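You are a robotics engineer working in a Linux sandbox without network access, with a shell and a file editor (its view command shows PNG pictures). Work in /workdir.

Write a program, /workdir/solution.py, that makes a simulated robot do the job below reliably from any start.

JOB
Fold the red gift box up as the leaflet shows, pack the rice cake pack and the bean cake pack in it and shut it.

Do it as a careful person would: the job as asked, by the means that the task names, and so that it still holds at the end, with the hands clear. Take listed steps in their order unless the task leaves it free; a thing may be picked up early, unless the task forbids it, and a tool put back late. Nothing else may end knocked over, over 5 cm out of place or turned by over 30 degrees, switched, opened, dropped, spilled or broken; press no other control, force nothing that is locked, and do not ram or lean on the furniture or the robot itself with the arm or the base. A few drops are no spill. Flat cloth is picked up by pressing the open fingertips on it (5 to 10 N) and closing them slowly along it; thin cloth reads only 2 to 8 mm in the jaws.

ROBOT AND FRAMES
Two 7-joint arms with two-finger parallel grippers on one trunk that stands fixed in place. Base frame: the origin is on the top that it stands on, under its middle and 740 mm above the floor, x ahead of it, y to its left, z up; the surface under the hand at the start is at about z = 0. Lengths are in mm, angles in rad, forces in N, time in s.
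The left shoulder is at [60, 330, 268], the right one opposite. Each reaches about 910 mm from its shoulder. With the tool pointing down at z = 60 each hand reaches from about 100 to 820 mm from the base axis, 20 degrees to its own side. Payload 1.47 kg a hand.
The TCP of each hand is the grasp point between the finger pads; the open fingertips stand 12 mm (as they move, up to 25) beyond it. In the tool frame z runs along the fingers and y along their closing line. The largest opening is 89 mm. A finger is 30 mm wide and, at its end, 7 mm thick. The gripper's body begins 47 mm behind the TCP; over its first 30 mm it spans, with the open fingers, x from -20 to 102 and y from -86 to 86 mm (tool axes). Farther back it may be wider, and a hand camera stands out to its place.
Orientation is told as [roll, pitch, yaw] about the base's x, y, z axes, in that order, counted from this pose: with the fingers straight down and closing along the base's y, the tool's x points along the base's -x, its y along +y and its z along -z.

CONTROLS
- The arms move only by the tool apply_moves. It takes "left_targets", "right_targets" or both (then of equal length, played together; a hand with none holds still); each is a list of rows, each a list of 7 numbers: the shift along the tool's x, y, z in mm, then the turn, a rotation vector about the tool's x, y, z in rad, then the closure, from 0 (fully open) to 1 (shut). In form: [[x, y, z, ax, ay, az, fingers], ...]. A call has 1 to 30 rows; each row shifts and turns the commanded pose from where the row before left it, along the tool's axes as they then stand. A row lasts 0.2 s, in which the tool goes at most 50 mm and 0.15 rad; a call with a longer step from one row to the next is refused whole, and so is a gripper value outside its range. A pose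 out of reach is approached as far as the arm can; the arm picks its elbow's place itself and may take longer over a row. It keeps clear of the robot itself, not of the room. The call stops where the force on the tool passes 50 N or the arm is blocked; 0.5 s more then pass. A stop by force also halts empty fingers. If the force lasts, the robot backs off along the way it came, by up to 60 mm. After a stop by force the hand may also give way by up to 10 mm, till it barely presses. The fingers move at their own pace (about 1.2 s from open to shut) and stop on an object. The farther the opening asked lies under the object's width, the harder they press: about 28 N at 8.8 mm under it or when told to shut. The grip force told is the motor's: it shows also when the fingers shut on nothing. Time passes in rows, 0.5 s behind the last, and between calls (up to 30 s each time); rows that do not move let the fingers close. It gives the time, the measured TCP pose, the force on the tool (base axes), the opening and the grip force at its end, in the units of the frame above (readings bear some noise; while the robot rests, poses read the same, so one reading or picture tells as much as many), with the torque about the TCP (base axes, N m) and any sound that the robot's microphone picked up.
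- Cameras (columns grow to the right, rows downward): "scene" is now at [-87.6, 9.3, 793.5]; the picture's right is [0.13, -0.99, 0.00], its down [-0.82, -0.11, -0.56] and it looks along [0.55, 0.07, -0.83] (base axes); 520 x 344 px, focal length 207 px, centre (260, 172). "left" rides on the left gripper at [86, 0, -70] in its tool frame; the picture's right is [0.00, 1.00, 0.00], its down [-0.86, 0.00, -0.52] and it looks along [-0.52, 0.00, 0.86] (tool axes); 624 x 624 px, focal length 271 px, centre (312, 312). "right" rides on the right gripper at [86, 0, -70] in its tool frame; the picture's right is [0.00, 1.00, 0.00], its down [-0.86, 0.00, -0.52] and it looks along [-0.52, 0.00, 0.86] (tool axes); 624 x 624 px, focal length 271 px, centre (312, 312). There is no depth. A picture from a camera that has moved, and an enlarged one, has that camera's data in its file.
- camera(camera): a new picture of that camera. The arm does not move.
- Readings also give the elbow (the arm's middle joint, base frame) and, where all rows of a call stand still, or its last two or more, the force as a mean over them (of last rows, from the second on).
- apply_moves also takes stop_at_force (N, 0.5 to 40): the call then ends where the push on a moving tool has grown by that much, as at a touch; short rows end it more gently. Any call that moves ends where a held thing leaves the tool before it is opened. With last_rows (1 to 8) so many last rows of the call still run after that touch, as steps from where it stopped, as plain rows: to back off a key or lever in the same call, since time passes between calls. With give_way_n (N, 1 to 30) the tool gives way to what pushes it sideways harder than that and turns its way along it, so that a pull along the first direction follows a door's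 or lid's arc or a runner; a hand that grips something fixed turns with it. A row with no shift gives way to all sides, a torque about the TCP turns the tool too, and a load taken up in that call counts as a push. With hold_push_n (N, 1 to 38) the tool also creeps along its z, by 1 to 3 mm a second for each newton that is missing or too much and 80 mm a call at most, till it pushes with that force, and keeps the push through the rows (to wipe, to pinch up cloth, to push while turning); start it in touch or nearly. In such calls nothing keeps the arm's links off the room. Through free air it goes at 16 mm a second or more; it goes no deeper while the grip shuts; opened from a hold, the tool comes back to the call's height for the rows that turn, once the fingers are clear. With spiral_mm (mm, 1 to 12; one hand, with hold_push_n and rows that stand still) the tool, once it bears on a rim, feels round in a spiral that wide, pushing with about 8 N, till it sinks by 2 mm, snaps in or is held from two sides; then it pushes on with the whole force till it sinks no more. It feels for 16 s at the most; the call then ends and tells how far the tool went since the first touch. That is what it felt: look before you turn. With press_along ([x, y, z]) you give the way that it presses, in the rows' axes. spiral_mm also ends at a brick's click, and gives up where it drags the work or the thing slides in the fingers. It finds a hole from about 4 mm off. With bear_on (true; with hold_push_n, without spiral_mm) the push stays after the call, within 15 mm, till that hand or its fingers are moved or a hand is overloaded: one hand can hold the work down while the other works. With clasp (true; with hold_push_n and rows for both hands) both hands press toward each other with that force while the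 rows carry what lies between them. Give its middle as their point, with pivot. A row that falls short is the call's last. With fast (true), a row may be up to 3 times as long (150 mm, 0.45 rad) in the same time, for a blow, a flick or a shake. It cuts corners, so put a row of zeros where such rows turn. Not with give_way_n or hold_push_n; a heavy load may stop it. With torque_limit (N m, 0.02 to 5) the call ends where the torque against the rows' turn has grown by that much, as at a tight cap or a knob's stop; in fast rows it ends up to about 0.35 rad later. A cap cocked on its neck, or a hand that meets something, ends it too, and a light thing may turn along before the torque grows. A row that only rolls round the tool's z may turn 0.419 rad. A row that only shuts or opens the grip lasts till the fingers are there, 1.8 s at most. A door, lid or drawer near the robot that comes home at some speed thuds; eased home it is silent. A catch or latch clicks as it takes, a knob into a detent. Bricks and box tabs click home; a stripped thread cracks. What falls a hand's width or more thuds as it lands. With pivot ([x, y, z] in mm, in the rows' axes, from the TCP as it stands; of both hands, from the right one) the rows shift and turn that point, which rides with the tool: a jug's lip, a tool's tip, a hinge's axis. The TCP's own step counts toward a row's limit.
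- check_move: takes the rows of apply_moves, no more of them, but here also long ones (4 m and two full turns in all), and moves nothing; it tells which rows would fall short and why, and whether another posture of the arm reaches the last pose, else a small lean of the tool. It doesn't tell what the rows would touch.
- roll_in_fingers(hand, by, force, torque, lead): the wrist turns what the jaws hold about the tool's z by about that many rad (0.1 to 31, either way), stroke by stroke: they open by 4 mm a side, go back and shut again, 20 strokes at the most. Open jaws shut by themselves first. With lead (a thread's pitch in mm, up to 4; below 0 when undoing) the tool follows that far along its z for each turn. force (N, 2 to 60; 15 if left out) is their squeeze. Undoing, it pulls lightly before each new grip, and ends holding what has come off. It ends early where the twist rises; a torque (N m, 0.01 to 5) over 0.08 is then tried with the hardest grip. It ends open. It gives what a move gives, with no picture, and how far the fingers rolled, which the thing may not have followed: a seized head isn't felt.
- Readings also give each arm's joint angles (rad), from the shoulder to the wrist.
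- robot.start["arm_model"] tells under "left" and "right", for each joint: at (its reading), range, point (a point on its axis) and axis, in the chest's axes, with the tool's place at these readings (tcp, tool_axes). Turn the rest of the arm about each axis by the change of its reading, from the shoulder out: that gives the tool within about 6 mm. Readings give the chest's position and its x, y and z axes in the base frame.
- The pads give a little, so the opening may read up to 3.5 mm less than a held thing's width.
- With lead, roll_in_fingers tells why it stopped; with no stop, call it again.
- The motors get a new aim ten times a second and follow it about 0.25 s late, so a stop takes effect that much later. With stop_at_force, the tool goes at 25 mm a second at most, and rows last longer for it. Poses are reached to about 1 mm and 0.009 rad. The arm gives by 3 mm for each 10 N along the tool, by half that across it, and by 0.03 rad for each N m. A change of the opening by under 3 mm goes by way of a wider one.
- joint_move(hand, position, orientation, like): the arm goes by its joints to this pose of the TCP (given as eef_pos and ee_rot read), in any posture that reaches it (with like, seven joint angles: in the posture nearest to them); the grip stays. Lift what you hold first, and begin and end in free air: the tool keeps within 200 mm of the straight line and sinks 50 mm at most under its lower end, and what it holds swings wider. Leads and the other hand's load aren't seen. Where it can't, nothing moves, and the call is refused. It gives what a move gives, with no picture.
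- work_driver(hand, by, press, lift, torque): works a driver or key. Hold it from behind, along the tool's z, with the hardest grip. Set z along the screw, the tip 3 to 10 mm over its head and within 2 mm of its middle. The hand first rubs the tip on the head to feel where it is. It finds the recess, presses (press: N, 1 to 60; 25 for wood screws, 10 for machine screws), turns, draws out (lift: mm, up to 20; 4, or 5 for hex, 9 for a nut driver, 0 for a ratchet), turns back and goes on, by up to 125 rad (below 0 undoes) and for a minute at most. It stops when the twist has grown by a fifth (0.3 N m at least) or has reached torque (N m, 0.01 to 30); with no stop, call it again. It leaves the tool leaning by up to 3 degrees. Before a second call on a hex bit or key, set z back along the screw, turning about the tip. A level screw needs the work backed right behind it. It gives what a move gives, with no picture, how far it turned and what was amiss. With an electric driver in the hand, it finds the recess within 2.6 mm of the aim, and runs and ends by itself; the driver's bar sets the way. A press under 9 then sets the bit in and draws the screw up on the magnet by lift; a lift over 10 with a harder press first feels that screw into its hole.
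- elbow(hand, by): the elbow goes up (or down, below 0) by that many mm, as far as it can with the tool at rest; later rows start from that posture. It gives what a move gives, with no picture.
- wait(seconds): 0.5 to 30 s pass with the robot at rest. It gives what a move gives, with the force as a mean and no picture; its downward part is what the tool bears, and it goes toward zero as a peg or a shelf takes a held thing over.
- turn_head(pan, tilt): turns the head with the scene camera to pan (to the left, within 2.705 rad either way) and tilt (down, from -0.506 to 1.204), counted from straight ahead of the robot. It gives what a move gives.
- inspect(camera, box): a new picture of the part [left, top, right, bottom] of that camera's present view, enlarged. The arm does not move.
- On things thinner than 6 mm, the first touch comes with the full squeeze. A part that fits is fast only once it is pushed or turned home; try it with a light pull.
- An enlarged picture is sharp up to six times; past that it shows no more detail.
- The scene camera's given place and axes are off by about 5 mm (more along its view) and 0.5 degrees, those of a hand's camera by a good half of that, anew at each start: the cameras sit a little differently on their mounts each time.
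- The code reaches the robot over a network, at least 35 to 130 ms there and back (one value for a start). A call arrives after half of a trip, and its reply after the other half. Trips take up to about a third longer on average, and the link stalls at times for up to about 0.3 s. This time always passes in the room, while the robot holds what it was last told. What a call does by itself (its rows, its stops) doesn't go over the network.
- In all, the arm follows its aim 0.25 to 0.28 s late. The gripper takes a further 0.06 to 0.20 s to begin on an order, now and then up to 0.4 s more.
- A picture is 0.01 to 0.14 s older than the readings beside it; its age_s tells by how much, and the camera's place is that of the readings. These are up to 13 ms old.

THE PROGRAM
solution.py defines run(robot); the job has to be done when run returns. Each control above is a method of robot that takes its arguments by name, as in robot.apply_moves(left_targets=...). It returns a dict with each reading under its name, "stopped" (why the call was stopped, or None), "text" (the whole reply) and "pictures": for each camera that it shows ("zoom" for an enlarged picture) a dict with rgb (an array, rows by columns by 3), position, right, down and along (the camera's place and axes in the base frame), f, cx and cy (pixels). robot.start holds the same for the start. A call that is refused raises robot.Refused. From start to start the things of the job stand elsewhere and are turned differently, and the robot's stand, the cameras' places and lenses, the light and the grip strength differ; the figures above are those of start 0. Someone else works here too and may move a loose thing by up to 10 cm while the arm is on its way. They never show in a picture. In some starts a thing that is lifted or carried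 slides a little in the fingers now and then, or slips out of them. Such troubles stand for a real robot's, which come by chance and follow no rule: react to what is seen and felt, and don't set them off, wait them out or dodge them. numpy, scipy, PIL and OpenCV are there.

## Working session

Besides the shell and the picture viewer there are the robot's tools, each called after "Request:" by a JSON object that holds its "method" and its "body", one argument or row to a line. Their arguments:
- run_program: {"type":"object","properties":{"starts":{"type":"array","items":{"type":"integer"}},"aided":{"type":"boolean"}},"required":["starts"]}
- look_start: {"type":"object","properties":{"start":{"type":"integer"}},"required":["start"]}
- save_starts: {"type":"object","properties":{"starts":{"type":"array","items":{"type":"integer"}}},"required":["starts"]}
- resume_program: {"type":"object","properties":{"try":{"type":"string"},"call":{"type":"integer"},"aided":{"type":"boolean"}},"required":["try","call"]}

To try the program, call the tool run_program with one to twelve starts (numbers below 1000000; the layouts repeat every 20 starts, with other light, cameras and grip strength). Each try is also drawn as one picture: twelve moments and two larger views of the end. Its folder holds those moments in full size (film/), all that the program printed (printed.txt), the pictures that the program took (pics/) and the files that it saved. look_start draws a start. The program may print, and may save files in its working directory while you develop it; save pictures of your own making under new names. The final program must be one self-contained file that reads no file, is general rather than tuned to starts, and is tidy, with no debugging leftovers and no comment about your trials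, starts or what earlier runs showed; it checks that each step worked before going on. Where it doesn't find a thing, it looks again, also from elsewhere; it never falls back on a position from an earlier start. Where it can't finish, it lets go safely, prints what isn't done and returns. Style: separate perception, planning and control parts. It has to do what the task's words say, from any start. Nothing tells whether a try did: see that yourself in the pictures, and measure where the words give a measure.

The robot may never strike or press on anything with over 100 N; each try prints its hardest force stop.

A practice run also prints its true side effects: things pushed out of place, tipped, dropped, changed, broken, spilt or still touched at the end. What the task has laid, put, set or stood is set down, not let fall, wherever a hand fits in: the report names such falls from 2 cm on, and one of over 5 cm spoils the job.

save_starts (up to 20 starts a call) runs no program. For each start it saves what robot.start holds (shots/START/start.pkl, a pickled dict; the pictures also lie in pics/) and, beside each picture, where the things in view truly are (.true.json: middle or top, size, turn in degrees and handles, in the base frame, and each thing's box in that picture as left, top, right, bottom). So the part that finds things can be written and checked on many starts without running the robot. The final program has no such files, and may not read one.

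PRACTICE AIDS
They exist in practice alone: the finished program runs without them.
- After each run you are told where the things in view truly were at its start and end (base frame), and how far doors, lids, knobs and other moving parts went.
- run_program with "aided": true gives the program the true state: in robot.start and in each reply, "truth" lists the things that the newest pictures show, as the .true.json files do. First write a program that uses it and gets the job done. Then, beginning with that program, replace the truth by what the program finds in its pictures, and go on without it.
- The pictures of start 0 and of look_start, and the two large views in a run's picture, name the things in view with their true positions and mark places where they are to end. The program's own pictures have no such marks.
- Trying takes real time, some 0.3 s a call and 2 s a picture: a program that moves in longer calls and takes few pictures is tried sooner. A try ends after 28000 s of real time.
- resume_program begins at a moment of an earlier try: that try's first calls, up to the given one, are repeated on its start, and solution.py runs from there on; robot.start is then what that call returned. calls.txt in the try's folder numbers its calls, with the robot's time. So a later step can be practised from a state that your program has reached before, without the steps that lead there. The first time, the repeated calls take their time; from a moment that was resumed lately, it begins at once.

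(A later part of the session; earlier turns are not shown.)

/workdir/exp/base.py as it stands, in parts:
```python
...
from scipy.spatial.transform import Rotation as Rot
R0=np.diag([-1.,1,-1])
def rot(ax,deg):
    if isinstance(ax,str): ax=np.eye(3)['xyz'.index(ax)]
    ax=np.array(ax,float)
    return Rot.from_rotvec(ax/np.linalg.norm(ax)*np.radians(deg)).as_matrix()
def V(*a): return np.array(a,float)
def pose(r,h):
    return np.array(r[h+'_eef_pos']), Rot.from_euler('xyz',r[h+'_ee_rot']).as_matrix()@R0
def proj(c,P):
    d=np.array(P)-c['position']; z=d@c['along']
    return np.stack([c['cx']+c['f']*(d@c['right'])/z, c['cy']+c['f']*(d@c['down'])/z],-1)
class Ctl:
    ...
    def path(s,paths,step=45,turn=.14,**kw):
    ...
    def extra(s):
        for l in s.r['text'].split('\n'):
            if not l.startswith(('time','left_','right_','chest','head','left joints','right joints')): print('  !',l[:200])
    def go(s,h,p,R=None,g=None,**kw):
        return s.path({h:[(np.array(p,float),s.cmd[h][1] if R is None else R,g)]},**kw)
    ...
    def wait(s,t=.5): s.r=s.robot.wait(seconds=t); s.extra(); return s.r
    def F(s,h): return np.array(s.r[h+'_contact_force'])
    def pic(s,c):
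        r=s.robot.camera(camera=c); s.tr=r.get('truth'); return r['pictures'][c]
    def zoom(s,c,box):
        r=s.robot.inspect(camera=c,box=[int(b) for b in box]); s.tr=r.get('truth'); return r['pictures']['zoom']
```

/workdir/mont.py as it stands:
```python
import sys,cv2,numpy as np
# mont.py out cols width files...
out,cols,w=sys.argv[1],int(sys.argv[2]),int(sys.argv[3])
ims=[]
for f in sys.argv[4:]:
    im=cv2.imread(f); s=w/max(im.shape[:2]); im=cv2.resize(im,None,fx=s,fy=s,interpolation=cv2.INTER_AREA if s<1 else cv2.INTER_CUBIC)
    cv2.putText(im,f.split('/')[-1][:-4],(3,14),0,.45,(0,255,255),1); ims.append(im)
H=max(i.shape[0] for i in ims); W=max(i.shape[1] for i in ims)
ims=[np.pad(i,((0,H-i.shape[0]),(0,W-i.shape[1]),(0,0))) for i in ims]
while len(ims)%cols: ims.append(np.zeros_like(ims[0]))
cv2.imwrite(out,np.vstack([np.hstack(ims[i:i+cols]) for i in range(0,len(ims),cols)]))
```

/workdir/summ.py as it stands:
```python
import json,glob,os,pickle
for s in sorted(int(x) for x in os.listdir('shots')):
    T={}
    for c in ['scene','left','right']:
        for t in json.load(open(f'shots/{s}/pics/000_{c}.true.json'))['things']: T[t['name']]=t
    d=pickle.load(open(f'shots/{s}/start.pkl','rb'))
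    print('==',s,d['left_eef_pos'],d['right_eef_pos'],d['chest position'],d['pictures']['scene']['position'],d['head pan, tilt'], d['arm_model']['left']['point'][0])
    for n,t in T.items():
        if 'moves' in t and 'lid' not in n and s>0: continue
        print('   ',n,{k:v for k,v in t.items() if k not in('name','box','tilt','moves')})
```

```bash
cd /workdir; cat > /tmp/a.py <<'E'
exec(open('exp/base.py').read())
o=pickle.load(open('runs/004_start0/o.pkl','rb'))
s=3
yaw=4.65
Rb=rot('z',yaw); O=V(276.1,161.1,3)
U,W=np.meshgrid(np.arange(-310,210,1/s),np.arange(165,-165,-1/s))
P=O+U[...,None]*Rb[:,0]+W[...,None]*Rb[:,1]
out=np.zeros(P.shape,np.uint8)
for k,mm in (('b1',U<1000),('b3',U<-135),('b2',U>20)):
  for c in o[k]:
    p=proj(c,P).astype(np.float32)
    m=(p>1).all(-1)&(p<622).all(-1)&mm
    im=cv2.remap(c['rgb'],p[...,0],p[...,1],cv2.INTER_LINEAR)
    if k!='b1': m&=(cv2.blur(im,(15,15)).max(-1)>60)|(out.max(-1)==0)
    out[m]=im[m]
g=out.copy()
for u in range(-300,210,20):
    cv2.line(g,((u+310)*s,0),((u+310)*s,2000),(255,255,255),1); cv2.putText(out,str(u),((u+310)*s,12),0,.4,(255,255,0),1); cv2.putText(g,str(u),((u+310)*s,12),0,.4,(255,255,0),1)
for v in range(-160,165,20):
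    cv2.line(g,(0,(165-v)*s),(2000,(165-v)*s),(255,255,255),1); cv2.putText(out,str(v),(0,(165-v)*s),0,.4,(255,255,0),1); cv2.putText(g,str(v),(0,(165-v)*s),0,.4,(255,255,0),1)
cv2.imwrite('v/blank.png',cv2.addWeighted(out,.8,g,.2,0)[:,:,::-1])
m=((out[...,0].astype(int)-out[...,1])>45).astype(np.uint8)
cs,_=cv2.findContours(m,cv2.RETR_LIST,cv2.CHAIN_APPROX_NONE)
for c in cs:
    if cv2.contourArea(c)>500:
        a=cv2.approxPolyDP(c,2.5,True)[:,0]
        print([(round(float(x/s-310),1),round(float(165-y/s),1)) for x,y in a])
ims=[]
for (p,R),op,z,c in o['g']:
    print(op)
    ims.append(z['rgb'][::-1,::-1])
ims.append(o['g'][0][3]['rgb'][::-1,::-1])
cv2.imwrite('v/m.png',cv2.resize(np.vstack([np.hstack(ims[:3]),np.hstack(ims[3:])])[:,:,::-1],None,fx=.7,fy=.7,interpolation=cv2.INTER_AREA))
E
python3 /tmp/a.py
```

```text
[(58.7, -29.3), (59.7, -37.7), (59.3, -65.3), (55.7, -66.0), (55.0, -30.3)]
[(56.7, 65.3), (59.7, 64.3), (59.7, 29.7), (58.3, 28.7), (55.0, 30.0), (55.0, 64.0)]
[(189.7, 79.7), (128.3, 82.7), (125.7, 83.7), (125.7, 86.7), (86.3, 87.7), (62.7, 86.3), (62.7, 88.7), (120.0, 89.3), (120.0, 134.0), (100.0, 144.3), (63.0, 144.0), (61.0, 146.0), (22.7, 146.3), (-60.3, 146.0), (-62.0, 144.0), (-101.7, 143.7), (-120.7, 133.7), (-120.7, 89.3), (-66.3, 88.7), (-61.7, 87.7), (-65.0, 85.3), (-124.3, 85.3), (-126.3, 81.7), (-130.7, 81.3), (-132.0, 82.7), (-134.3, 92.3), (-145.0, 105.3), (-153.7, 113.0), (-176.0, 126.3), (-196.3, 121.3), (-207.7, 121.0), (-219.3, 123.0), (-227.0, 107.0), (-236.3, 82.7), (-243.3, 81.3), (-244.7, 76.0), (-294.3, 65.0), (-296.0, 63.7), (-296.3, -65.0), (-291.7, -67.0), (-245.7, -77.0), (-243.0, -82.7), (-237.7, -83.0), (-219.0, -129.3), (-215.7, -135.0), (-190.3, -135.0), (-169.7, -124.7), (-153.3, -114.0), (-143.3, -105.0), (-134.7,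 -94.0), (-132.0, -84.0), (-127.0, -83.0), (-125.3, -87.0), (-65.0, -87.0), (-61.7, -88.7), (-62.3, -90.0), (-121.0, -90.7), (-121.0, -136.0), (-101.3, -146.0), (-63.0, -145.7), (-61.3, -147.7), (19.7, -148.0), (20.3, -147.0), (60.7, -147.0), (62.3, -145.0), (99.7, -145.3), (119.7, -135.3), (120.0, -90.0), (62.0, -89.3), (62.0, -87.0), (69.3, -88.0), (124.0, -88.0), (125.3, -87.3), (126.0, -83.7), (187.7, -81.0), (190.0, -79.7), (190.0, -65.3), (193.0, -62.3), (193.0, -33.0), (190.0, -30.0), (189.7, 28.0), (192.7, 31.7), (193.0, 55.7), (192.7, 62.3), (189.7, 65.3)]
0.0
0.0
44.5
89.0
89.0
```

View /workdir/v/blank.png

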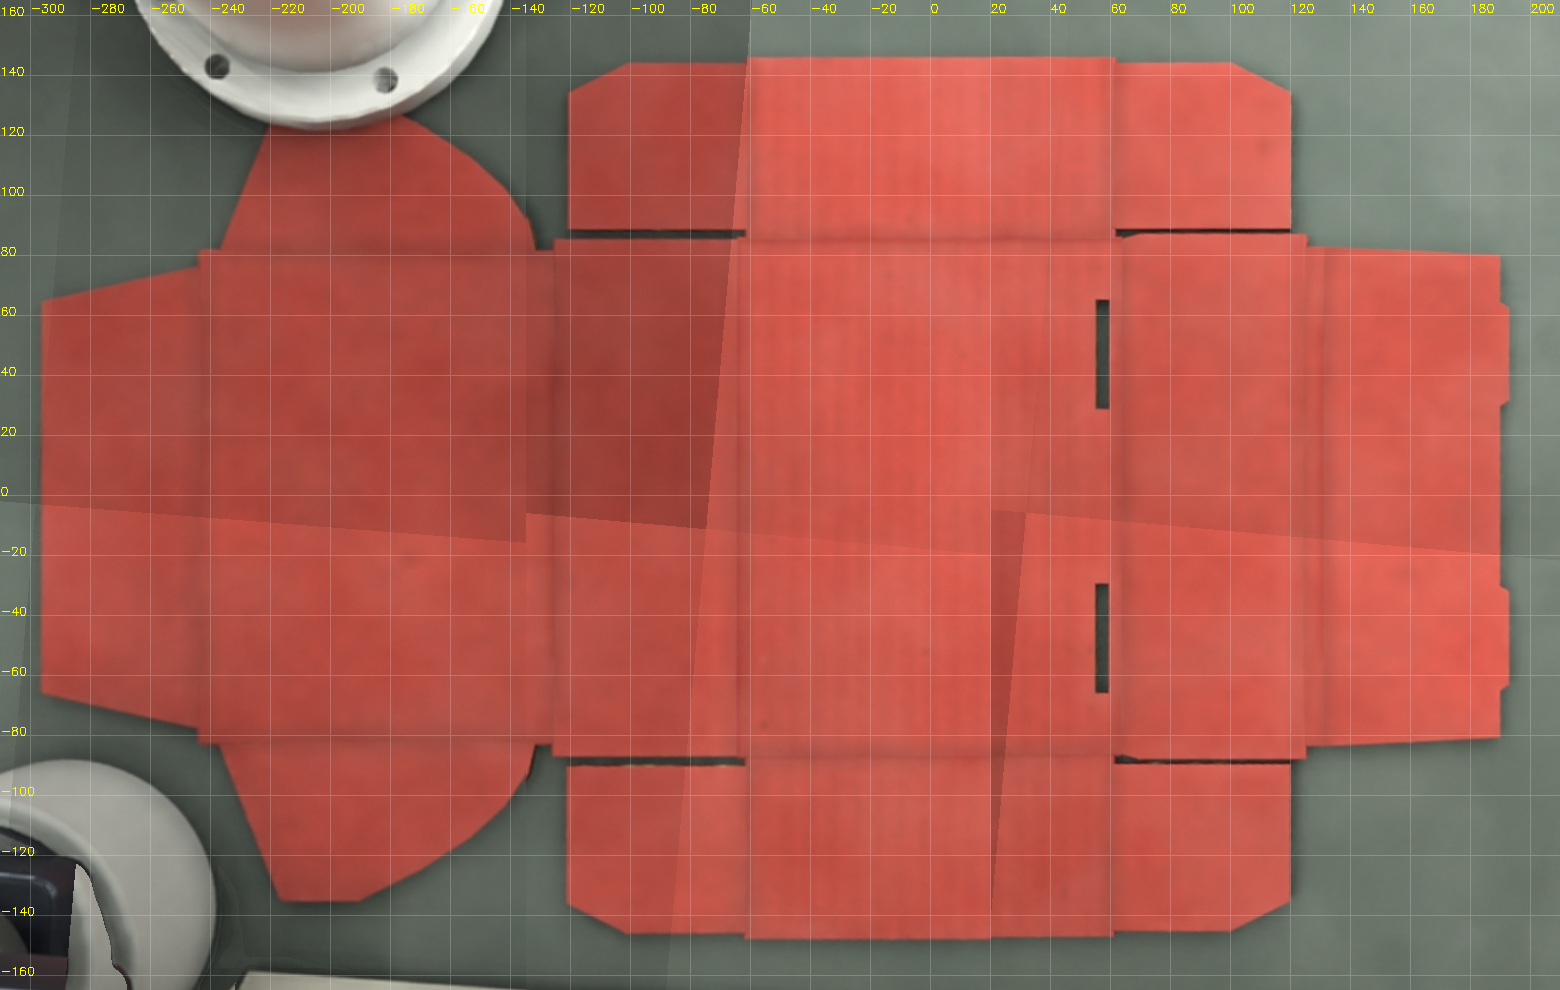

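View /workdir/v/m.png

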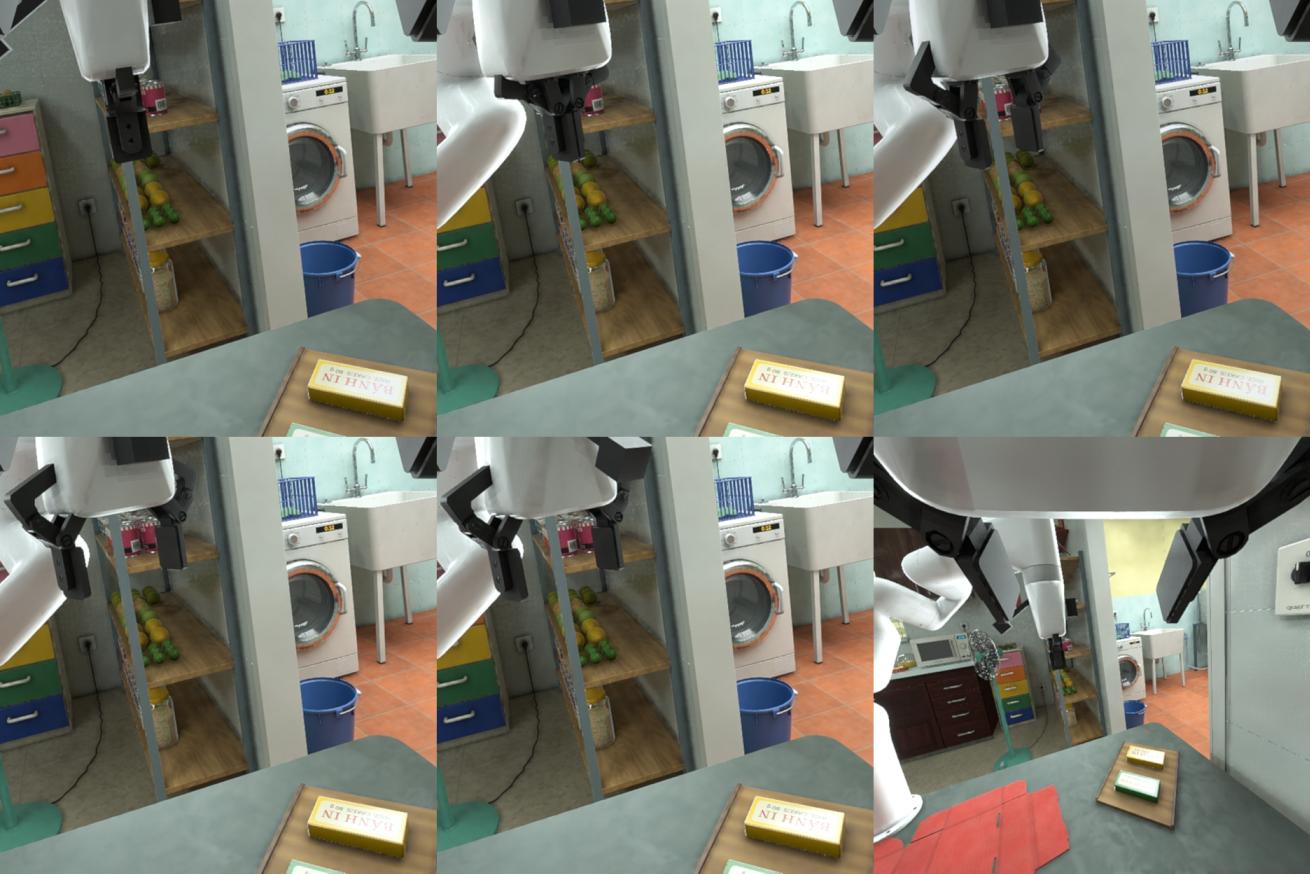

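```bash
cd /workdir
cat >> exp/base.py <<'E'
NM={'left side':'sL','right side':'sR','left front ear':'feL','right front ear':'feR','left back ear':'beL','right back ear':'beR','front wall':'fw','wall top':'wt','inner wall':'iw','back wall':'bw','lid':'lid','left lid wing':'wL','right lid wing':'wR','lid flap':'fl'}
def ang(tr): return {NM[t['name'][13:]]:t['now'] for t in tr if 'now' in t and t['name'][13:] in NM}
def show(tr):
    b=[(t['centre'],t['yaw'],t['tilt']) for t in tr if t['name']=='red gift box']
    return ' '.join(f'{k}={v:.0f}' for k,v in sorted(ang(tr).items()) if abs(v)>.5)+' '+' '.join('box %d %d %d y%d t%d'%(*c,y,t) for c,y,t in b)
def tipz(w): return 59.1+np.sqrt(55**2-(w/2-9)**2)+61-150
E
cat > exp/e2.py <<'E'
def run(robot):
    c=Ctl(robot)
    Rb=rot('z',4.65); O=V(276.1,161.1,0)
    W=lambda *p: O+Rb@V(*p)
    def tcp(P,R,y=0,x=0): return P-R@V(x,y,tipz(0))
    c.go('left',[368,340,340],None,1)
    c.go('right',[462,19,340.],None,1); 
    Rr=Rb@rot('x',10)@R0
    c.go('right',tcp(W(0,-55,280),Rr),Rr); c.go('right',tcp(W(0,-55,15),Rr),Rr); c.wait(.5)
    r=c.go('right',tcp(W(0,-55,-5),Rr),Rr,stop_at_force=3,step=2)
    print('touch',r['stopped'],r['right_eef_pos'],c.F('right'))
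    c.go('right',c.cmd['right'][0]-V(0,0,4)); r=c.wait(1); print(r['right_eef_pos'],c.F('right'))
    Rl=Rb@R0
    c.go('left',tcp(W(0,153,100),Rl,-7),Rl);c.go('left',tcp(W(0,153,10),Rl,-7),Rl); c.wait(.5)
    r=c.go('left',tcp(W(0,153,-5),Rl,-7),Rl,stop_at_force=2,step=1)
    print('touch',r['stopped'],r['left_eef_pos'],c.F('left'))
    c.go('left',c.cmd['left'][0]+V(0,0,.5))
    r=c.go('left',c.cmd['left'][0]+Rb@V(0,-12,0),stop_at_force=3,step=.5)
    def rep(s):
        p,R=pose(c.r,'left'); t=Rb.T@(p+R@V(0,-7,tipz(0))-O)
        print(s,t.round(1),(Rb.T@c.F('left')).round(1),show(c.r['truth']))
    c.wait(1); rep('edge')
    p0=c.cmd['left'][0]; L=60.5
    for a in [3,6,10,20,30]:
        t=np.radians(a)
        c.go('left',p0+Rb@V(0,L*(np.cos(t)-1)-.5,L*np.sin(t))); c.wait(1); rep(a)
    Rl=Rb@rot('x',-25)@R0
    def at(a,L=48): 
        t=np.radians(a); return tcp(W(0,86.3+L*np.cos(t)+1.5*np.sin(t),1.5+L*np.sin(t)-1.5*np.cos(t)),Rl,-7)
    c.go('left',at(35,56),Rl,turn=.05); c.wait(1); rep(35)
    for A in [60,90,105,120,135,150]:
        c.path({'left':[(at(a),Rl,1) for a in np.arange(max(40,A-80),A+1,10)]}); c.wait(2); rep(A)
        c.path({'left':[(at(a),Rl,1) for a in np.arange(A,max(A-70,15),-10)]}); c.wait(2); rep('   back')
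    c.wait(10); rep('10s')
    c.pic('scene'); print(show(c.tr))
E
cat exp/base.py exp/e2.py > solution.py
```

```text
(no output)
```

Request:
{"method": "run_program", "body": {
  "starts": [0],
  "aided": true
}}

```text
start 0: the program ran to its end; ended at 107 s after 53 calls; force stops 0; side effects: gift is still touched; picture: runs/005_start0/film.png
truly, at the start (base frame, mm): red gift box middle [276.0, 161.0, 2.0], turned 95.0 degrees; rice cake pack middle [721.0, 221.0, 17.0], turned 136.0 degrees; red gift box inside top [275.0, 161.0, 3.0], turned 95.0 degrees; bean cake pack middle [652.0, 149.0, 17.0], turned 136.0 degrees; red gift box left front ear middle [376.0, 52.0, 2.0], turned to -0.0 degrees (shut 90.0, open 0.0); leaflet middle [275.0, -108.0, 133.0], turned -179.0 degrees; red gift box inner wall middle [438.0, 174.0, 2.0], turned to -0.0 degrees (shut 90.0, open 0.0); red gift box wall top middle [405.0, 171.0, 2.0], turned to -0.0 degrees (shut 90.0, open 0.0); red gift box front wall middle [371.0, 169.0, 2.0], turned to -0.0 degrees (shut 90.0, open 0.0); red gift box left side middle [286.0, 44.0, 2.0], turned to -0.0 degrees (shut 90.0, open 0.0); red gift box right front ear middle [357.0, 285.0, 2.0], turned to -0.0 degrees (shut 90.0, open 0.0); red gift box right side middle [267.0, 278.0, 2.0], turned to -0.0 degrees (shut 90.0, open 0.0); red gift box left back ear middle [196.0, 37.0, 2.0], turned to 0.0 degrees (shut 90.0, open 0.0); bamboo board middle [687.0, 185.0, 6.0], turned 136.0 degrees; red gift box right back ear middle [177.0, 270.0, 2.0], turned to 0.0 degrees (shut 90.0, open 0.0); red gift box back wall middle [182.0, 153.0, 2.0], turned to -0.0 degrees (shut 90.0, open 0.0)
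truly, at the end (base frame, mm): red gift box middle [277.0, 159.0, 2.0], turned 95.0 degrees; rice cake pack middle [721.0, 221.0, 17.0], turned 136.0 degrees; red gift box inside top [275.0, 159.0, 3.0], turned 95.0 degrees; bean cake pack middle [652.0, 149.0, 17.0], turned 136.0 degrees; red gift box left side middle [286.0, 42.0, 2.0], turned to 0.0 degrees (shut 90.0, open 0.0); red gift box right side middle [267.0, 275.0, 2.0], turned to -0.0 degrees (shut 90.0, open 0.0); red gift box left front ear middle [376.0, 49.0, 2.0], turned to -0.0 degrees (shut 90.0, open 0.0); red gift box left back ear middle [196.0, 35.0, 2.0], turned to 0.0 degrees (shut 90.0, open 0.0); red gift box front wall middle [371.0, 166.0, 2.0], turned to -0.0 degrees (shut 90.0, open 0.0); red gift box right back ear middle [178.0, 268.0, 2.0], turned to 0.0 degrees (shut 90.0, open 0.0); red gift box back wall middle [182.0, 151.0, 2.0], turned to 0.0 degrees (shut 90.0, open 0.0); red gift box right front ear middle [357.0, 283.0, 2.0], turned to -0.0 degrees (shut 90.0, open 0.0); red gift box wall top middle [405.0, 169.0, 2.0], turned to -0.0 degrees (shut 90.0, open 0.0); red gift box inner wall middle [438.0, 172.0, 2.0], turned to 0.0 degrees (shut 90.0, open 0.0); red gift box lid middle [93.0, 144.0, 2.0], turned to -0.0 degrees (shut 90.0, open 0.0); red gift box left lid wing middle [98.0, 40.0, 2.0], turned to 0.0 degrees (shut 90.0, open 0.0)
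truly, parts that move: red gift box left front ear turns from 90 (shut) to 0 (open) degrees: -0 at the start, -0 to -0 on the way, -0 at the end; red gift box inner wall turns from 90 (shut) to 0 (open) degrees: -0 at the start, -0 to -0 on the way, 0 at the end; red gift box wall top turns from 90 (shut) to 0 (open) degrees: -0 at the start, -0 to -0 on the way, -0 at the end; red gift box front wall turns from 90 (shut) to 0 (open) degrees: -0 at the start, -0 to -0 on the way, -0 at the end; red gift box left side turns from 90 (shut) to 0 (open) degrees: -0 at the start, -0 to -0 on the way, 0 at the end; red gift box right front ear turns from 90 (shut) to 0 (open) degrees: -0 at the start, -0 to -0 on the way, -0 at the end; red gift box right side turns from 90 (shut) to 0 (open) degrees: -0 at the start, -0 to -0 on the way, -0 at the end; red gift box left back ear turns from 90 (shut) to 0 (open) degrees: 0 at the start, 0 to 0 on the way, 0 at the end
  ! stopped in row 8 (right hand): the force on the tool changed by as much as was asked; the commanded pose now lies on the row's line, as far along as the tool got
touch stopped in row 8 (right hand): the force on the tool changed by as much as was asked; the commanded pose now lies on the row's line, as far along as the tool got [281.5, 102.0, 27.4] [-0.2  0.4  1.1]
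[281.7, 102.3, 26.9] [-1.3 -2.5  7.7]
  ! stopped in row 11 (left hand): the force on the tool changed by as much as was asked; the commanded pose now lies on the row's line, as far along as the tool got
touch stopped in row 11 (left hand): the force on the tool changed by as much as was asked; the commanded pose now lies on the row's line, as far along as the tool got [261.8, 319.7, 24.5] [0.1 0.2 0.5]
  ! stopped in row 18 (left hand): the force on the tool changed by as much as was asked; the commanded pose now lies on the row's line, as far along as the tool got
edge [ -0.3 145.2   0.2] [0.2 0.2 0.4]  box 277 159 2 y95 t0
3 [ -0.3 145.    3.8] [-0.1  0.3 -0.5]  box 277 159 2 y95 t0
6 [ -0.2 144.3   6.8] [ 0.4 -0.3 -1.1]  box 277 159 2 y95 t0
10 [ -0.3 143.3  10.8] [ 0.6  0.3 -0.1]  box 277 159 2 y95 t0
20 [ -1.1 141.   21.1] [ 0.3  0.6 -0.5]  box 277 159 2 y95 t0
30 [ -1.3 136.8  30.8] [ 0.1  0.2 -0.2]  box 277 159 2 y95 t0
35 [1.000e-01 1.321e+02 3.350e+01] [ 0.1 -0.5 -0.7]  box 277 159 2 y95 t0
60 [  0.4 111.   42.6] [-0.5  0.   0. ]  box 277 159 2 y95 t0
   back [ -0.7 131.   16.8] [-0.3 -0.3 -0.6]  box 277 159 2 y95 t0
90 [ 0.3 86.5 50.6] [-0.1 -0.2 -0.4]  box 277 159 2 y95 t0
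   back [ -0.6 128.2  25.1] [ 0.2 -0.1 -0.6]  box 277 159 2 y95 t0
105 [ 0.5 78.5 49.2] [ 0.4 -0.4 -0.4]  box 277 159 2 y95 t0
   back [  0.4 119.9  35.2] [-0.9 -0.3 -0.7]  box 277 159 2 y95 t0
120 [-0.4 62.8 44.2] [-0.6  0.2 -1. ]  box 277 159 2 y95 t0
   back [ -0.6 110.6  42.7] [-0.1  0.4 -0.1]  box 277 159 2 y95 t0
135 [-0.9 52.4 37.7] [ 1.  -0.2  0.5]  box 277 159 2 y95 t0
   back [ 0.7 99.6 48.1] [0.  0.3 0. ]  box 277 159 2 y95 t0
150 [-0.1 44.9 28.1] [-0.4 -0.8  0.3]  box 277 159 2 y95 t0
   back [-0.1 87.2 50.8] [-0.3  0.8 -0.2]  box 277 159 2 y95 t0
10s [-0.1 87.2 50.8] [-0.5 -0.3 -0.9]  box 277 159 2 y95 t0
 box 277 159 2 y95 t0
```

```bash
cd /workdir; python3 - <<'E'
s=open('exp/e2.py').read()
s=s.replace("-V(0,0,4))","-V(0,0,8))")
s=s.replace("    p0=c.cmd['left'][0]; L=60.5\n","""    for i in range(8):
        c.go('left',c.cmd['left'][0]+Rb@V(0,-.5,0)); c.wait(1); rep('push')
        if (Rb.T@c.F('left'))[1]>5: break
    p0=c.cmd['left'][0]; L=60.5
""").replace("-1)-.5,","-1),")
open('exp/e2.py','w').write(s)
s=open('exp/base.py').read()
s=s.replace("'right joints')): print","'right joints')) and 'as much as was asked' not in l: print").replace("R0=np.diag","np.set_printoptions(suppress=True,linewidth=200)\nR0=np.diag")
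open('exp/base.py','w').write(s)
E
cat exp/base.py exp/e2.py > solution.py
```

```text
(no output)
```

Request:
{"method": "run_program", "body": {
  "starts": [0],
  "aided": true
}}

```text
start 0: the program ran to its end; ended at 125 s after 69 calls; force stops 0; side effects: gift is still touched; picture: runs/006_start0/film.png
truly, at the start (base frame, mm): red gift box middle [276.0, 161.0, 2.0], turned 95.0 degrees; rice cake pack middle [721.0, 221.0, 17.0], turned 136.0 degrees; red gift box inside top [275.0, 161.0, 3.0], turned 95.0 degrees; bean cake pack middle [652.0, 149.0, 17.0], turned 136.0 degrees; red gift box left front ear middle [376.0, 52.0, 2.0], turned to -0.0 degrees (shut 90.0, open 0.0); leaflet middle [275.0, -108.0, 133.0], turned -179.0 degrees; red gift box inner wall middle [438.0, 174.0, 2.0], turned to -0.0 degrees (shut 90.0, open 0.0); red gift box wall top middle [405.0, 171.0, 2.0], turned to -0.0 degrees (shut 90.0, open 0.0); red gift box front wall middle [371.0, 169.0, 2.0], turned to -0.0 degrees (shut 90.0, open 0.0); red gift box left side middle [286.0, 44.0, 2.0], turned to -0.0 degrees (shut 90.0, open 0.0); red gift box right front ear middle [357.0, 285.0, 2.0], turned to -0.0 degrees (shut 90.0, open 0.0); red gift box right side middle [267.0, 278.0, 2.0], turned to -0.0 degrees (shut 90.0, open 0.0); red gift box left back ear middle [196.0, 37.0, 2.0], turned to 0.0 degrees (shut 90.0, open 0.0); bamboo board middle [687.0, 185.0, 6.0], turned 136.0 degrees; red gift box right back ear middle [177.0, 270.0, 2.0], turned to 0.0 degrees (shut 90.0, open 0.0); red gift box back wall middle [182.0, 153.0, 2.0], turned to -0.0 degrees (shut 90.0, open 0.0)
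truly, at the end (base frame, mm): red gift box middle [277.0, 157.0, 2.0], turned 94.0 degrees; rice cake pack middle [721.0, 221.0, 17.0], turned 136.0 degrees; red gift box inside top [276.0, 157.0, 3.0], turned 94.0 degrees; bean cake pack middle [652.0, 149.0, 17.0], turned 136.0 degrees; red gift box right side middle [269.0, 274.0, 2.0], turned to 0.4 degrees (shut 90.0, open 0.0); red gift box left side middle [286.0, 41.0, 2.0], turned to 0.0 degrees (shut 90.0, open 0.0); red gift box right back ear middle [179.0, 267.0, 2.0], turned to 0.0 degrees (shut 90.0, open 0.0); red gift box front wall middle [372.0, 164.0, 2.0], turned to -0.0 degrees (shut 90.0, open 0.0); red gift box back wall middle [183.0, 150.0, 2.0], turned to 0.0 degrees (shut 90.0, open 0.0); red gift box left front ear middle [376.0, 47.0, 2.0], turned to 0.0 degrees (shut 90.0, open 0.0); red gift box left back ear middle [196.0, 34.0, 2.0], turned to 0.0 degrees (shut 90.0, open 0.0); red gift box right front ear middle [359.0, 281.0, 2.0], turned to 0.0 degrees (shut 90.0, open 0.0); red gift box wall top middle [406.0, 167.0, 2.0], turned to -0.0 degrees (shut 90.0, open 0.0); red gift box inner wall middle [439.0, 169.0, 2.0], turned to 0.0 degrees (shut 90.0, open 0.0); red gift box lid middle [94.0, 144.0, 2.0], turned to -0.0 degrees (shut 90.0, open 0.0); red gift box left lid wing middle [99.0, 40.0, 2.0], turned to 0.0 degrees (shut 90.0, open 0.0)
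truly, parts that move: red gift box left front ear turns from 90 (shut) to 0 (open) degrees: -0 at the start, -0 to -0 on the way, 0 at the end; red gift box inner wall turns from 90 (shut) to 0 (open) degrees: -0 at the start, -0 to -0 on the way, 0 at the end; red gift box wall top turns from 90 (shut) to 0 (open) degrees: -0 at the start, -0 to -0 on the way, -0 at the end; red gift box front wall turns from 90 (shut) to 0 (open) degrees: -0 at the start, -0 to -0 on the way, -0 at the end; red gift box left side turns from 90 (shut) to 0 (open) degrees: -0 at the start, -0 to -0 on the way, 0 at the end; red gift box right front ear turns from 90 (shut) to 0 (open) degrees: -0 at the start, -0 to -0 on the way, 0 at the end; red gift box right side turns from 90 (shut) to 0 (open) degrees: -0 at the start, -0 to 0.4 on the way, 0.4 at the end; red gift box left back ear turns from 90 (shut) to 0 (open) degrees: 0 at the start, 0 to 0 on the way, 0 at the end
touch stopped in row 8 (right hand): the force on the tool changed by as much as was asked; the commanded pose now lies on the row's line, as far along as the tool got [280.9, 102.1, 27.8] [0.6 0.3 0. ]
[281.6, 103.1, 27.0] [-3.  -3.7 15.1]
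touch stopped in row 12 (left hand): the force on the tool changed by as much as was asked; the commanded pose now lies on the row's line, as far along as the tool got [261.7, 319.5, 24.2] [0.1 0.1 0.1]
edge [ -0.9 147.6   0.7] [0.1 0.2 1.7]  box 277 162 2 y95 t0
push [ -0.9 147.6   0.7] [ 0.3 -0.3  2.6]  box 277 162 2 y95 t0
push [ -0.7 146.8   0. ] [0.4 1.  0.2]  box 277 161 2 y95 t0
push [ -0.4 145.8   0.1] [-0.4  0.7  0.3]  box 277 160 2 y95 t0
push [ -0.4 145.8   0.1] [-0.  -0.2  0.4]  box 277 160 2 y95 t0
push [ -0.4 144.7   0. ] [-0.6 -0.9 -0.8]  box 277 159 2 y94 t0
push [ -1.6 144.6   0.1] [-0.2  0.   0.2]  box 277 159 2 y94 t0
push [ -1.4 143.7   0. ] [-0.4  0.5  3.4]  box 277 158 2 y94 t0
push [ -1.3 143.8   0. ] [ 0.7 -0.5  0.1]  box 277 158 2 y94 t0
3 [ -1.3 142.9   3.2] [ 1.1 -0.4  0.4]  box 277 157 2 y94 t0
6 [ -1.5 143.1   6.4] [-0.1 -0.1  0.7]  box 277 157 2 y94 t0
10 [ -1.4 141.9  10.9] [ 0.   0.2 -0.3]  box 277 157 2 y94 t0
20 [ -1.  139.5  21.8] [ 0.8  0.4 -0.1]  box 277 157 2 y94 t0
30 [ -0.9 134.1  30.8] [ 0.6  1.  -0.2]  box 277 157 2 y94 t0
35 [  0.6 132.4  31. ] [-1.6 -0.1  1.1]  box 277 157 2 y94 t0
60 [  0.7 111.6  41.1] [-0.4  0.6  0.2]  box 277 157 2 y94 t0
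   back [  1.  132.   15.1] [-0.5  0.4 -1. ]  box 277 157 2 y94 t0
90 [ 0.6 87.8 49.1] [-0.7  0.8 -1. ]  box 277 157 2 y94 t0
   back [ -0.2 128.4  23.7] [-0.4  0.   0. ]  box 277 157 2 y94 t0
105 [ 0.5 79.2 48.6] [-0.9  0.2  0. ]  box 277 157 2 y94 t0
   back [  0.6 121.3  33.2] [0.  0.6 0.6]  box 277 157 2 y94 t0
120 [ 0.5 62.1 42.9] [0.2 0.6 0.4]  box 277 157 2 y94 t0
   back [  1.1 110.4  41.8] [ 0.1  0.4 -0.5]  box 277 157 2 y94 t0
135 [-0.6 52.6 36. ] [ 0.2 -0.4  0.3]  box 277 157 2 y94 t0
   back [-1.1 99.1 47. ] [-0.  -0.4 -0.1]  box 277 157 2 y94 t0
150 [-0.3 44.2 25.9] [-0.7 -0.7 -1. ]  box 277 157 2 y94 t0
   back [-0.3 86.6 48.2] [-0.4 -0.4 -0.2]  box 277 157 2 y94 t0
10s [-0.3 86.6 48.3] [ 0.5 -0.1 -0.2]  box 277 157 2 y94 t0
 box 277 157 2 y94 t0
```

```bash
cd /workdir; python3 - <<'E'
s=open('exp/e2.py').read()
i=s.index("    c.go('left',c.cmd['left'][0]+V(0,0,.5))")
s=s[:i]+'''
    def rep(s):
        p,R=pose(c.r,'left'); t=Rb.T@(p+R@V(0,-7,tipz(0))-O)
        print(s,t.round(1),(Rb.T@c.F('left')).round(1),c.r['left_opening'],'|',c.r['right_eef_pos'],c.r['right_ee_rot'][0],(Rb.T@c.F('right')).round(1),show(c.r['truth']))
    c.go('left',c.cmd['left'][0]+V(0,0,5))
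    c.go('left',c.cmd['left'][0]+V(0,0,-4))
    for i in range(7):
        c.go('left',c.cmd['left'][0]+Rb@V(0,-2,0)); rep('push'); c.wait(2); rep('   w')
    c.zoom('left',[230,230,400,400]); c.zoom('right',[200,200,500,500])
    p0=c.cmd['left'][0]; L=60.5
    c.path({'left':[(p0+Rb@V(0,L*(np.cos(t)-1)-1,L*np.sin(t)),Rl,1) for t in np.radians([5,10,15,20])]}); rep('up')
    c.wait(2); rep('   w')
    c.zoom('left',[230,230,400,400]); c.pic('right')
'''
open('exp/e3.py','w').write(s)
E
cat exp/base.py exp/e3.py > solution.py
```

```text
(no output)
```

Request:
{"method": "run_program", "body": {
  "starts": [0],
  "aided": true
}}

```text
start 0: the program ran to its end; ended at 49 s after 34 calls; force stops 0; side effects: gift is still touched; picture: runs/007_start0/film.png
truly, at the start (base frame, mm): red gift box middle [276.0, 161.0, 2.0], turned 95.0 degrees; rice cake pack middle [721.0, 221.0, 17.0], turned 136.0 degrees; red gift box inside top [275.0, 161.0, 3.0], turned 95.0 degrees; bean cake pack middle [652.0, 149.0, 17.0], turned 136.0 degrees; red gift box left front ear middle [376.0, 52.0, 2.0], turned to -0.0 degrees (shut 90.0, open 0.0); leaflet middle [275.0, -108.0, 133.0], turned -179.0 degrees; red gift box inner wall middle [438.0, 174.0, 2.0], turned to -0.0 degrees (shut 90.0, open 0.0); red gift box wall top middle [405.0, 171.0, 2.0], turned to -0.0 degrees (shut 90.0, open 0.0); red gift box front wall middle [371.0, 169.0, 2.0], turned to -0.0 degrees (shut 90.0, open 0.0); red gift box left side middle [286.0, 44.0, 2.0], turned to -0.0 degrees (shut 90.0, open 0.0); red gift box right front ear middle [357.0, 285.0, 2.0], turned to -0.0 degrees (shut 90.0, open 0.0); red gift box right side middle [267.0, 278.0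, 2.0], turned to -0.0 degrees (shut 90.0, open 0.0); red gift box left back ear middle [196.0, 37.0, 2.0], turned to 0.0 degrees (shut 90.0, open 0.0); bamboo board middle [687.0, 185.0, 6.0], turned 136.0 degrees; red gift box right back ear middle [177.0, 270.0, 2.0], turned to 0.0 degrees (shut 90.0, open 0.0); red gift box back wall middle [182.0, 153.0, 2.0], turned to -0.0 degrees (shut 90.0, open 0.0)
truly, at the end (base frame, mm): red gift box middle [277.0, 162.0, 2.0], turned 95.0 degrees; rice cake pack middle [721.0, 221.0, 17.0], turned 136.0 degrees; red gift box inside top [275.0, 162.0, 3.0], turned 95.0 degrees; bean cake pack middle [652.0, 149.0, 17.0], turned 136.0 degrees; red gift box right side middle [267.0, 279.0, 2.0], turned to -0.0 degrees (shut 90.0, open 0.0); red gift box left side middle [287.0, 45.0, 2.0], turned to 0.0 degrees (shut 90.0, open 0.0); red gift box right back ear middle [178.0, 271.0, 2.0], turned to 0.1 degrees (shut 90.0, open 0.0); red gift box right front ear middle [357.0, 286.0, 2.0], turned to 0.1 degrees (shut 90.0, open 0.0); red gift box left front ear middle [376.0, 53.0, 2.0], turned to -0.0 degrees (shut 90.0, open 0.0); red gift box left back ear middle [197.0, 38.0, 2.0], turned to 0.0 degrees (shut 90.0, open 0.0); red gift box front wall middle [371.0, 170.0, 2.0], turned to 0.0 degrees (shut 90.0, open 0.0); red gift box back wall middle [182.0, 154.0, 2.0], turned to 0.0 degrees (shut 90.0, open 0.0); red gift box wall top middle [405.0, 172.0, 2.0], turned to -0.0 degrees (shut 90.0, open 0.0); red gift box inner wall middle [438.0, 175.0, 2.0], turned to -0.0 degrees (shut 90.0, open 0.0); red gift box right lid wing middle [82.0, 250.0, 2.0], turned to 0.0 degrees (shut 90.0, open 0.0); red gift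 box left lid wing middle [99.0, 43.0, 2.0], turned to 0.0 degrees (shut 90.0, open 0.0)
truly, parts that move: red gift box left front ear turns from 90 (shut) to 0 (open) degrees: -0 at the start, -0 to -0 on the way, -0 at the end; red gift box inner wall turns from 90 (shut) to 0 (open) degrees: -0 at the start, -0 to -0 on the way, -0 at the end; red gift box wall top turns from 90 (shut) to 0 (open) degrees: -0 at the start, -0 to -0 on the way, -0 at the end; red gift box front wall turns from 90 (shut) to 0 (open) degrees: -0 at the start, -0 to -0 on the way, 0 at the end; red gift box left side turns from 90 (shut) to 0 (open) degrees: -0 at the start, -0 to -0 on the way, 0 at the end; red gift box right front ear turns from 90 (shut) to 0 (open) degrees: -0 at the start, -0 to 0.1 on the way, 0.1 at the end; red gift box right side turns from 90 (shut) to 0 (open) degrees: -0 at the start, -0.1 to -0 on the way, -0 at the end; red gift box left back ear turns from 90 (shut) to 0 (open) degrees: 0 at the start, 0 to 0 on the way, 0 at the end
touch stopped in row 8 (right hand): the force on the tool changed by as much as was asked; the commanded pose now lies on the row's line, as far along as the tool got [281.5, 101.8, 27.6] [ 0.6 -0.1  0.3]
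[282.1, 102.8, 26.8] [-2.  -3.2 13.9]
touch stopped in row 11 (left hand): the force on the tool changed by as much as was asked; the commanded pose now lies on the row's line, as far along as the tool got [262.6, 318.6, 24.4] [-0.7  0.2  0.4]
push [  0.3 149.1   1.4] [-0.3 -0.9 -0.7] 0.0 | [282.0, 103.0, 27.5] 0.178 [-0.8 -0.4  2.7]  box 277 162 2 y95 t0
   w [  0.2 149.1   1.4] [-0.8  0.6  0. ] 0.0 | [282.0, 103.0, 27.5] 0.18 [-0.9 -0.5  2.2]  box 277 162 2 y95 t0
push [ -0.7 147.    1.9] [-0.6  0.3  1.4] 0.0 | [282.0, 103.0, 27.5] 0.18 [-0.1 -1.   1.4]  box 277 162 2 y95 t0
   w [ -0.7 147.    1.9] [ 0.2 -0.2  1. ] 0.0 | [282.0, 103.0, 27.5] 0.18 [0.5 0.1 2.3]  box 277 162 2 y95 t0
push [  0.2 145.2   2.4] [-0.3  2.3  4.6] 0.0 | [282.0, 103.0, 27.5] 0.18 [-0.8 -0.6  3.2]  box 277 162 2 y95 t0
   w [  0.3 145.1   2.3] [-2.3  2.6  6.2] 0.0 | [282.0, 103.0, 27.5] 0.18 [-0.2  0.6  2.5]  box 277 162 2 y95 t0
push [  0.6 144.4   2.3] [-0.1  3.8  6. ] 0.0 | [282.0, 103.0, 27.5] 0.18 [-0.6 -0.8  3. ]  box 277 162 2 y95 t0
   w [  0.6 144.3   2.2] [-0.3  2.2  6.4] 0.0 | [282.0, 103.0, 27.5] 0.18 [ 0.4 -0.2  2.5]  box 277 162 2 y95 t0
push [  0.5 142.2   2.6] [-0.1  2.1  4.4] 0.0 | [282.0, 103.0, 27.5] 0.18 [ 0.2 -0.2  1.8]  box 277 162 2 y95 t0
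   w [  0.5 142.2   2.5] [-0.5  2.5  4.4] 0.0 | [282.0, 103.0, 27.5] 0.18 [-0.3 -0.1  2.4]  box 277 162 2 y95 t0
push [  0.5 140.2   2.7] [-0.6  2.2  6.4] 0.0 | [282.0, 103.0, 27.5] 0.178 [ 1.1 -0.2  2.3]  box 277 162 2 y95 t0
   w [  0.5 140.    2.6] [-0.1  2.7  6.1] 0.0 | [282.0, 103.0, 27.5] 0.178 [ 0.1 -1.   2. ]  box 277 162 2 y95 t0
push [  0.2 137.8   2.7] [-2.   5.1 10. ] 0.0 | [282.0, 103.0, 27.5] 0.178 [-0.4 -0.8  2.1]  box 277 162 2 y95 t0
   w [  0.3 137.8   2.7] [-2.1  4.3  9.6] 0.0 | [282.0, 103.0, 27.5] 0.178 [ 0.4 -0.7  3. ]  box 277 162 2 y95 t0
up [ -0.7 131.9  21.2] [ 0.2 -0.4  0. ] 0.0 | [282.0, 103.0, 27.5] 0.178 [-0.1 -0.8  2.6]  box 277 162 2 y95 t0
   w [ -0.8 131.9  21. ] [-0.2 -0.3  0.4] 0.0 | [282.0, 103.0, 27.5] 0.178 [ 0.5 -0.5  2.2]  box 277 162 2 y95 t0
```

```bash
cd /workdir
python3 mont.py v/m.png 2 450 $(ls runs/007_start0/pics/*zoom.png | head -2)
cat > exp/e4.py <<'E'
def run(robot):
    c=Ctl(robot)
    Rb=rot('z',4.65); O=V(276.1,161.1,0)
    W=lambda *p: O+Rb@V(*p)
    def tcp(P,R,y=0,w=0): return P-R@V(0,y,tipz(w))
    c.go('left',[368,340,340],None,0)
    c.go('right',[462,19,340.],None,1); 
    Rr=Rb@rot('x',10)@R0
    c.go('right',tcp(W(0,-65,280),Rr),Rr); c.go('right',tcp(W(0,-65,15),Rr),Rr); c.wait(.5)
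    c.go('right',tcp(W(0,-65,-8),Rr),Rr,step=4)
    Rl=Rb@rot('x',-8)@R0
    T=lambda P,R: tcp(P,R,44.5,89)
    def rep(s):
        p,R=pose(c.r,'left'); t=Rb.T@(p+R@V(0,44.5,tipz(89))-O)
        print(s,t.round(1),(Rb.T@c.F('left')).round(1),'|',(Rb.T@c.F('right')).round(1),show(c.r['truth']))
    c.go('left',T(W(0,153,100),Rl),Rl);c.go('left',T(W(0,153,10),Rl),Rl); c.wait(.5)
    c.go('left',T(W(0,153,0),Rl),Rl,step=3); c.wait(.5); rep('down')
    for v in (150,148,146,144):
        c.go('left',T(W(0,v,0),Rl),Rl); c.wait(1); rep('push')
        if (Rb.T@c.F('left'))[1]>6: break
    p0=c.cmd['left'][0]; L=60.5
    for a in [3,6,10,20,30]:
        t=np.radians(a)
        c.go('left',p0+Rb@V(0,L*(np.cos(t)-1),L*np.sin(t))); c.wait(1); rep(a)
    c.pic('right')
    Rl=Rb@rot('x',-40)@R0
    def at(a,L=48): 
        t=np.radians(a); return T(W(0,86.3+L*np.cos(t)+1.5*np.sin(t),1.5+L*np.sin(t)-1.5*np.cos(t)),Rl)
    c.go('left',at(45,59),Rl,turn=.05); c.wait(1); rep(45)
    c.go('left',at(60,59),Rl,turn=.05); c.wait(1); rep(60)
    for A in [70,90,105,120,135,150]:
        c.path({'left':[(at(a),Rl,0) for a in np.arange(max(60,A-60),A+1,10)]}); c.wait(2); rep(A)
        c.path({'left':[(at(a),Rl,0) for a in np.arange(A,max(A-70,45),-10)]}); c.wait(2); rep('   back')
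    c.wait(10); rep('10s')
E
cat exp/base.py exp/e4.py > solution.py
```

```text
(no output)
```

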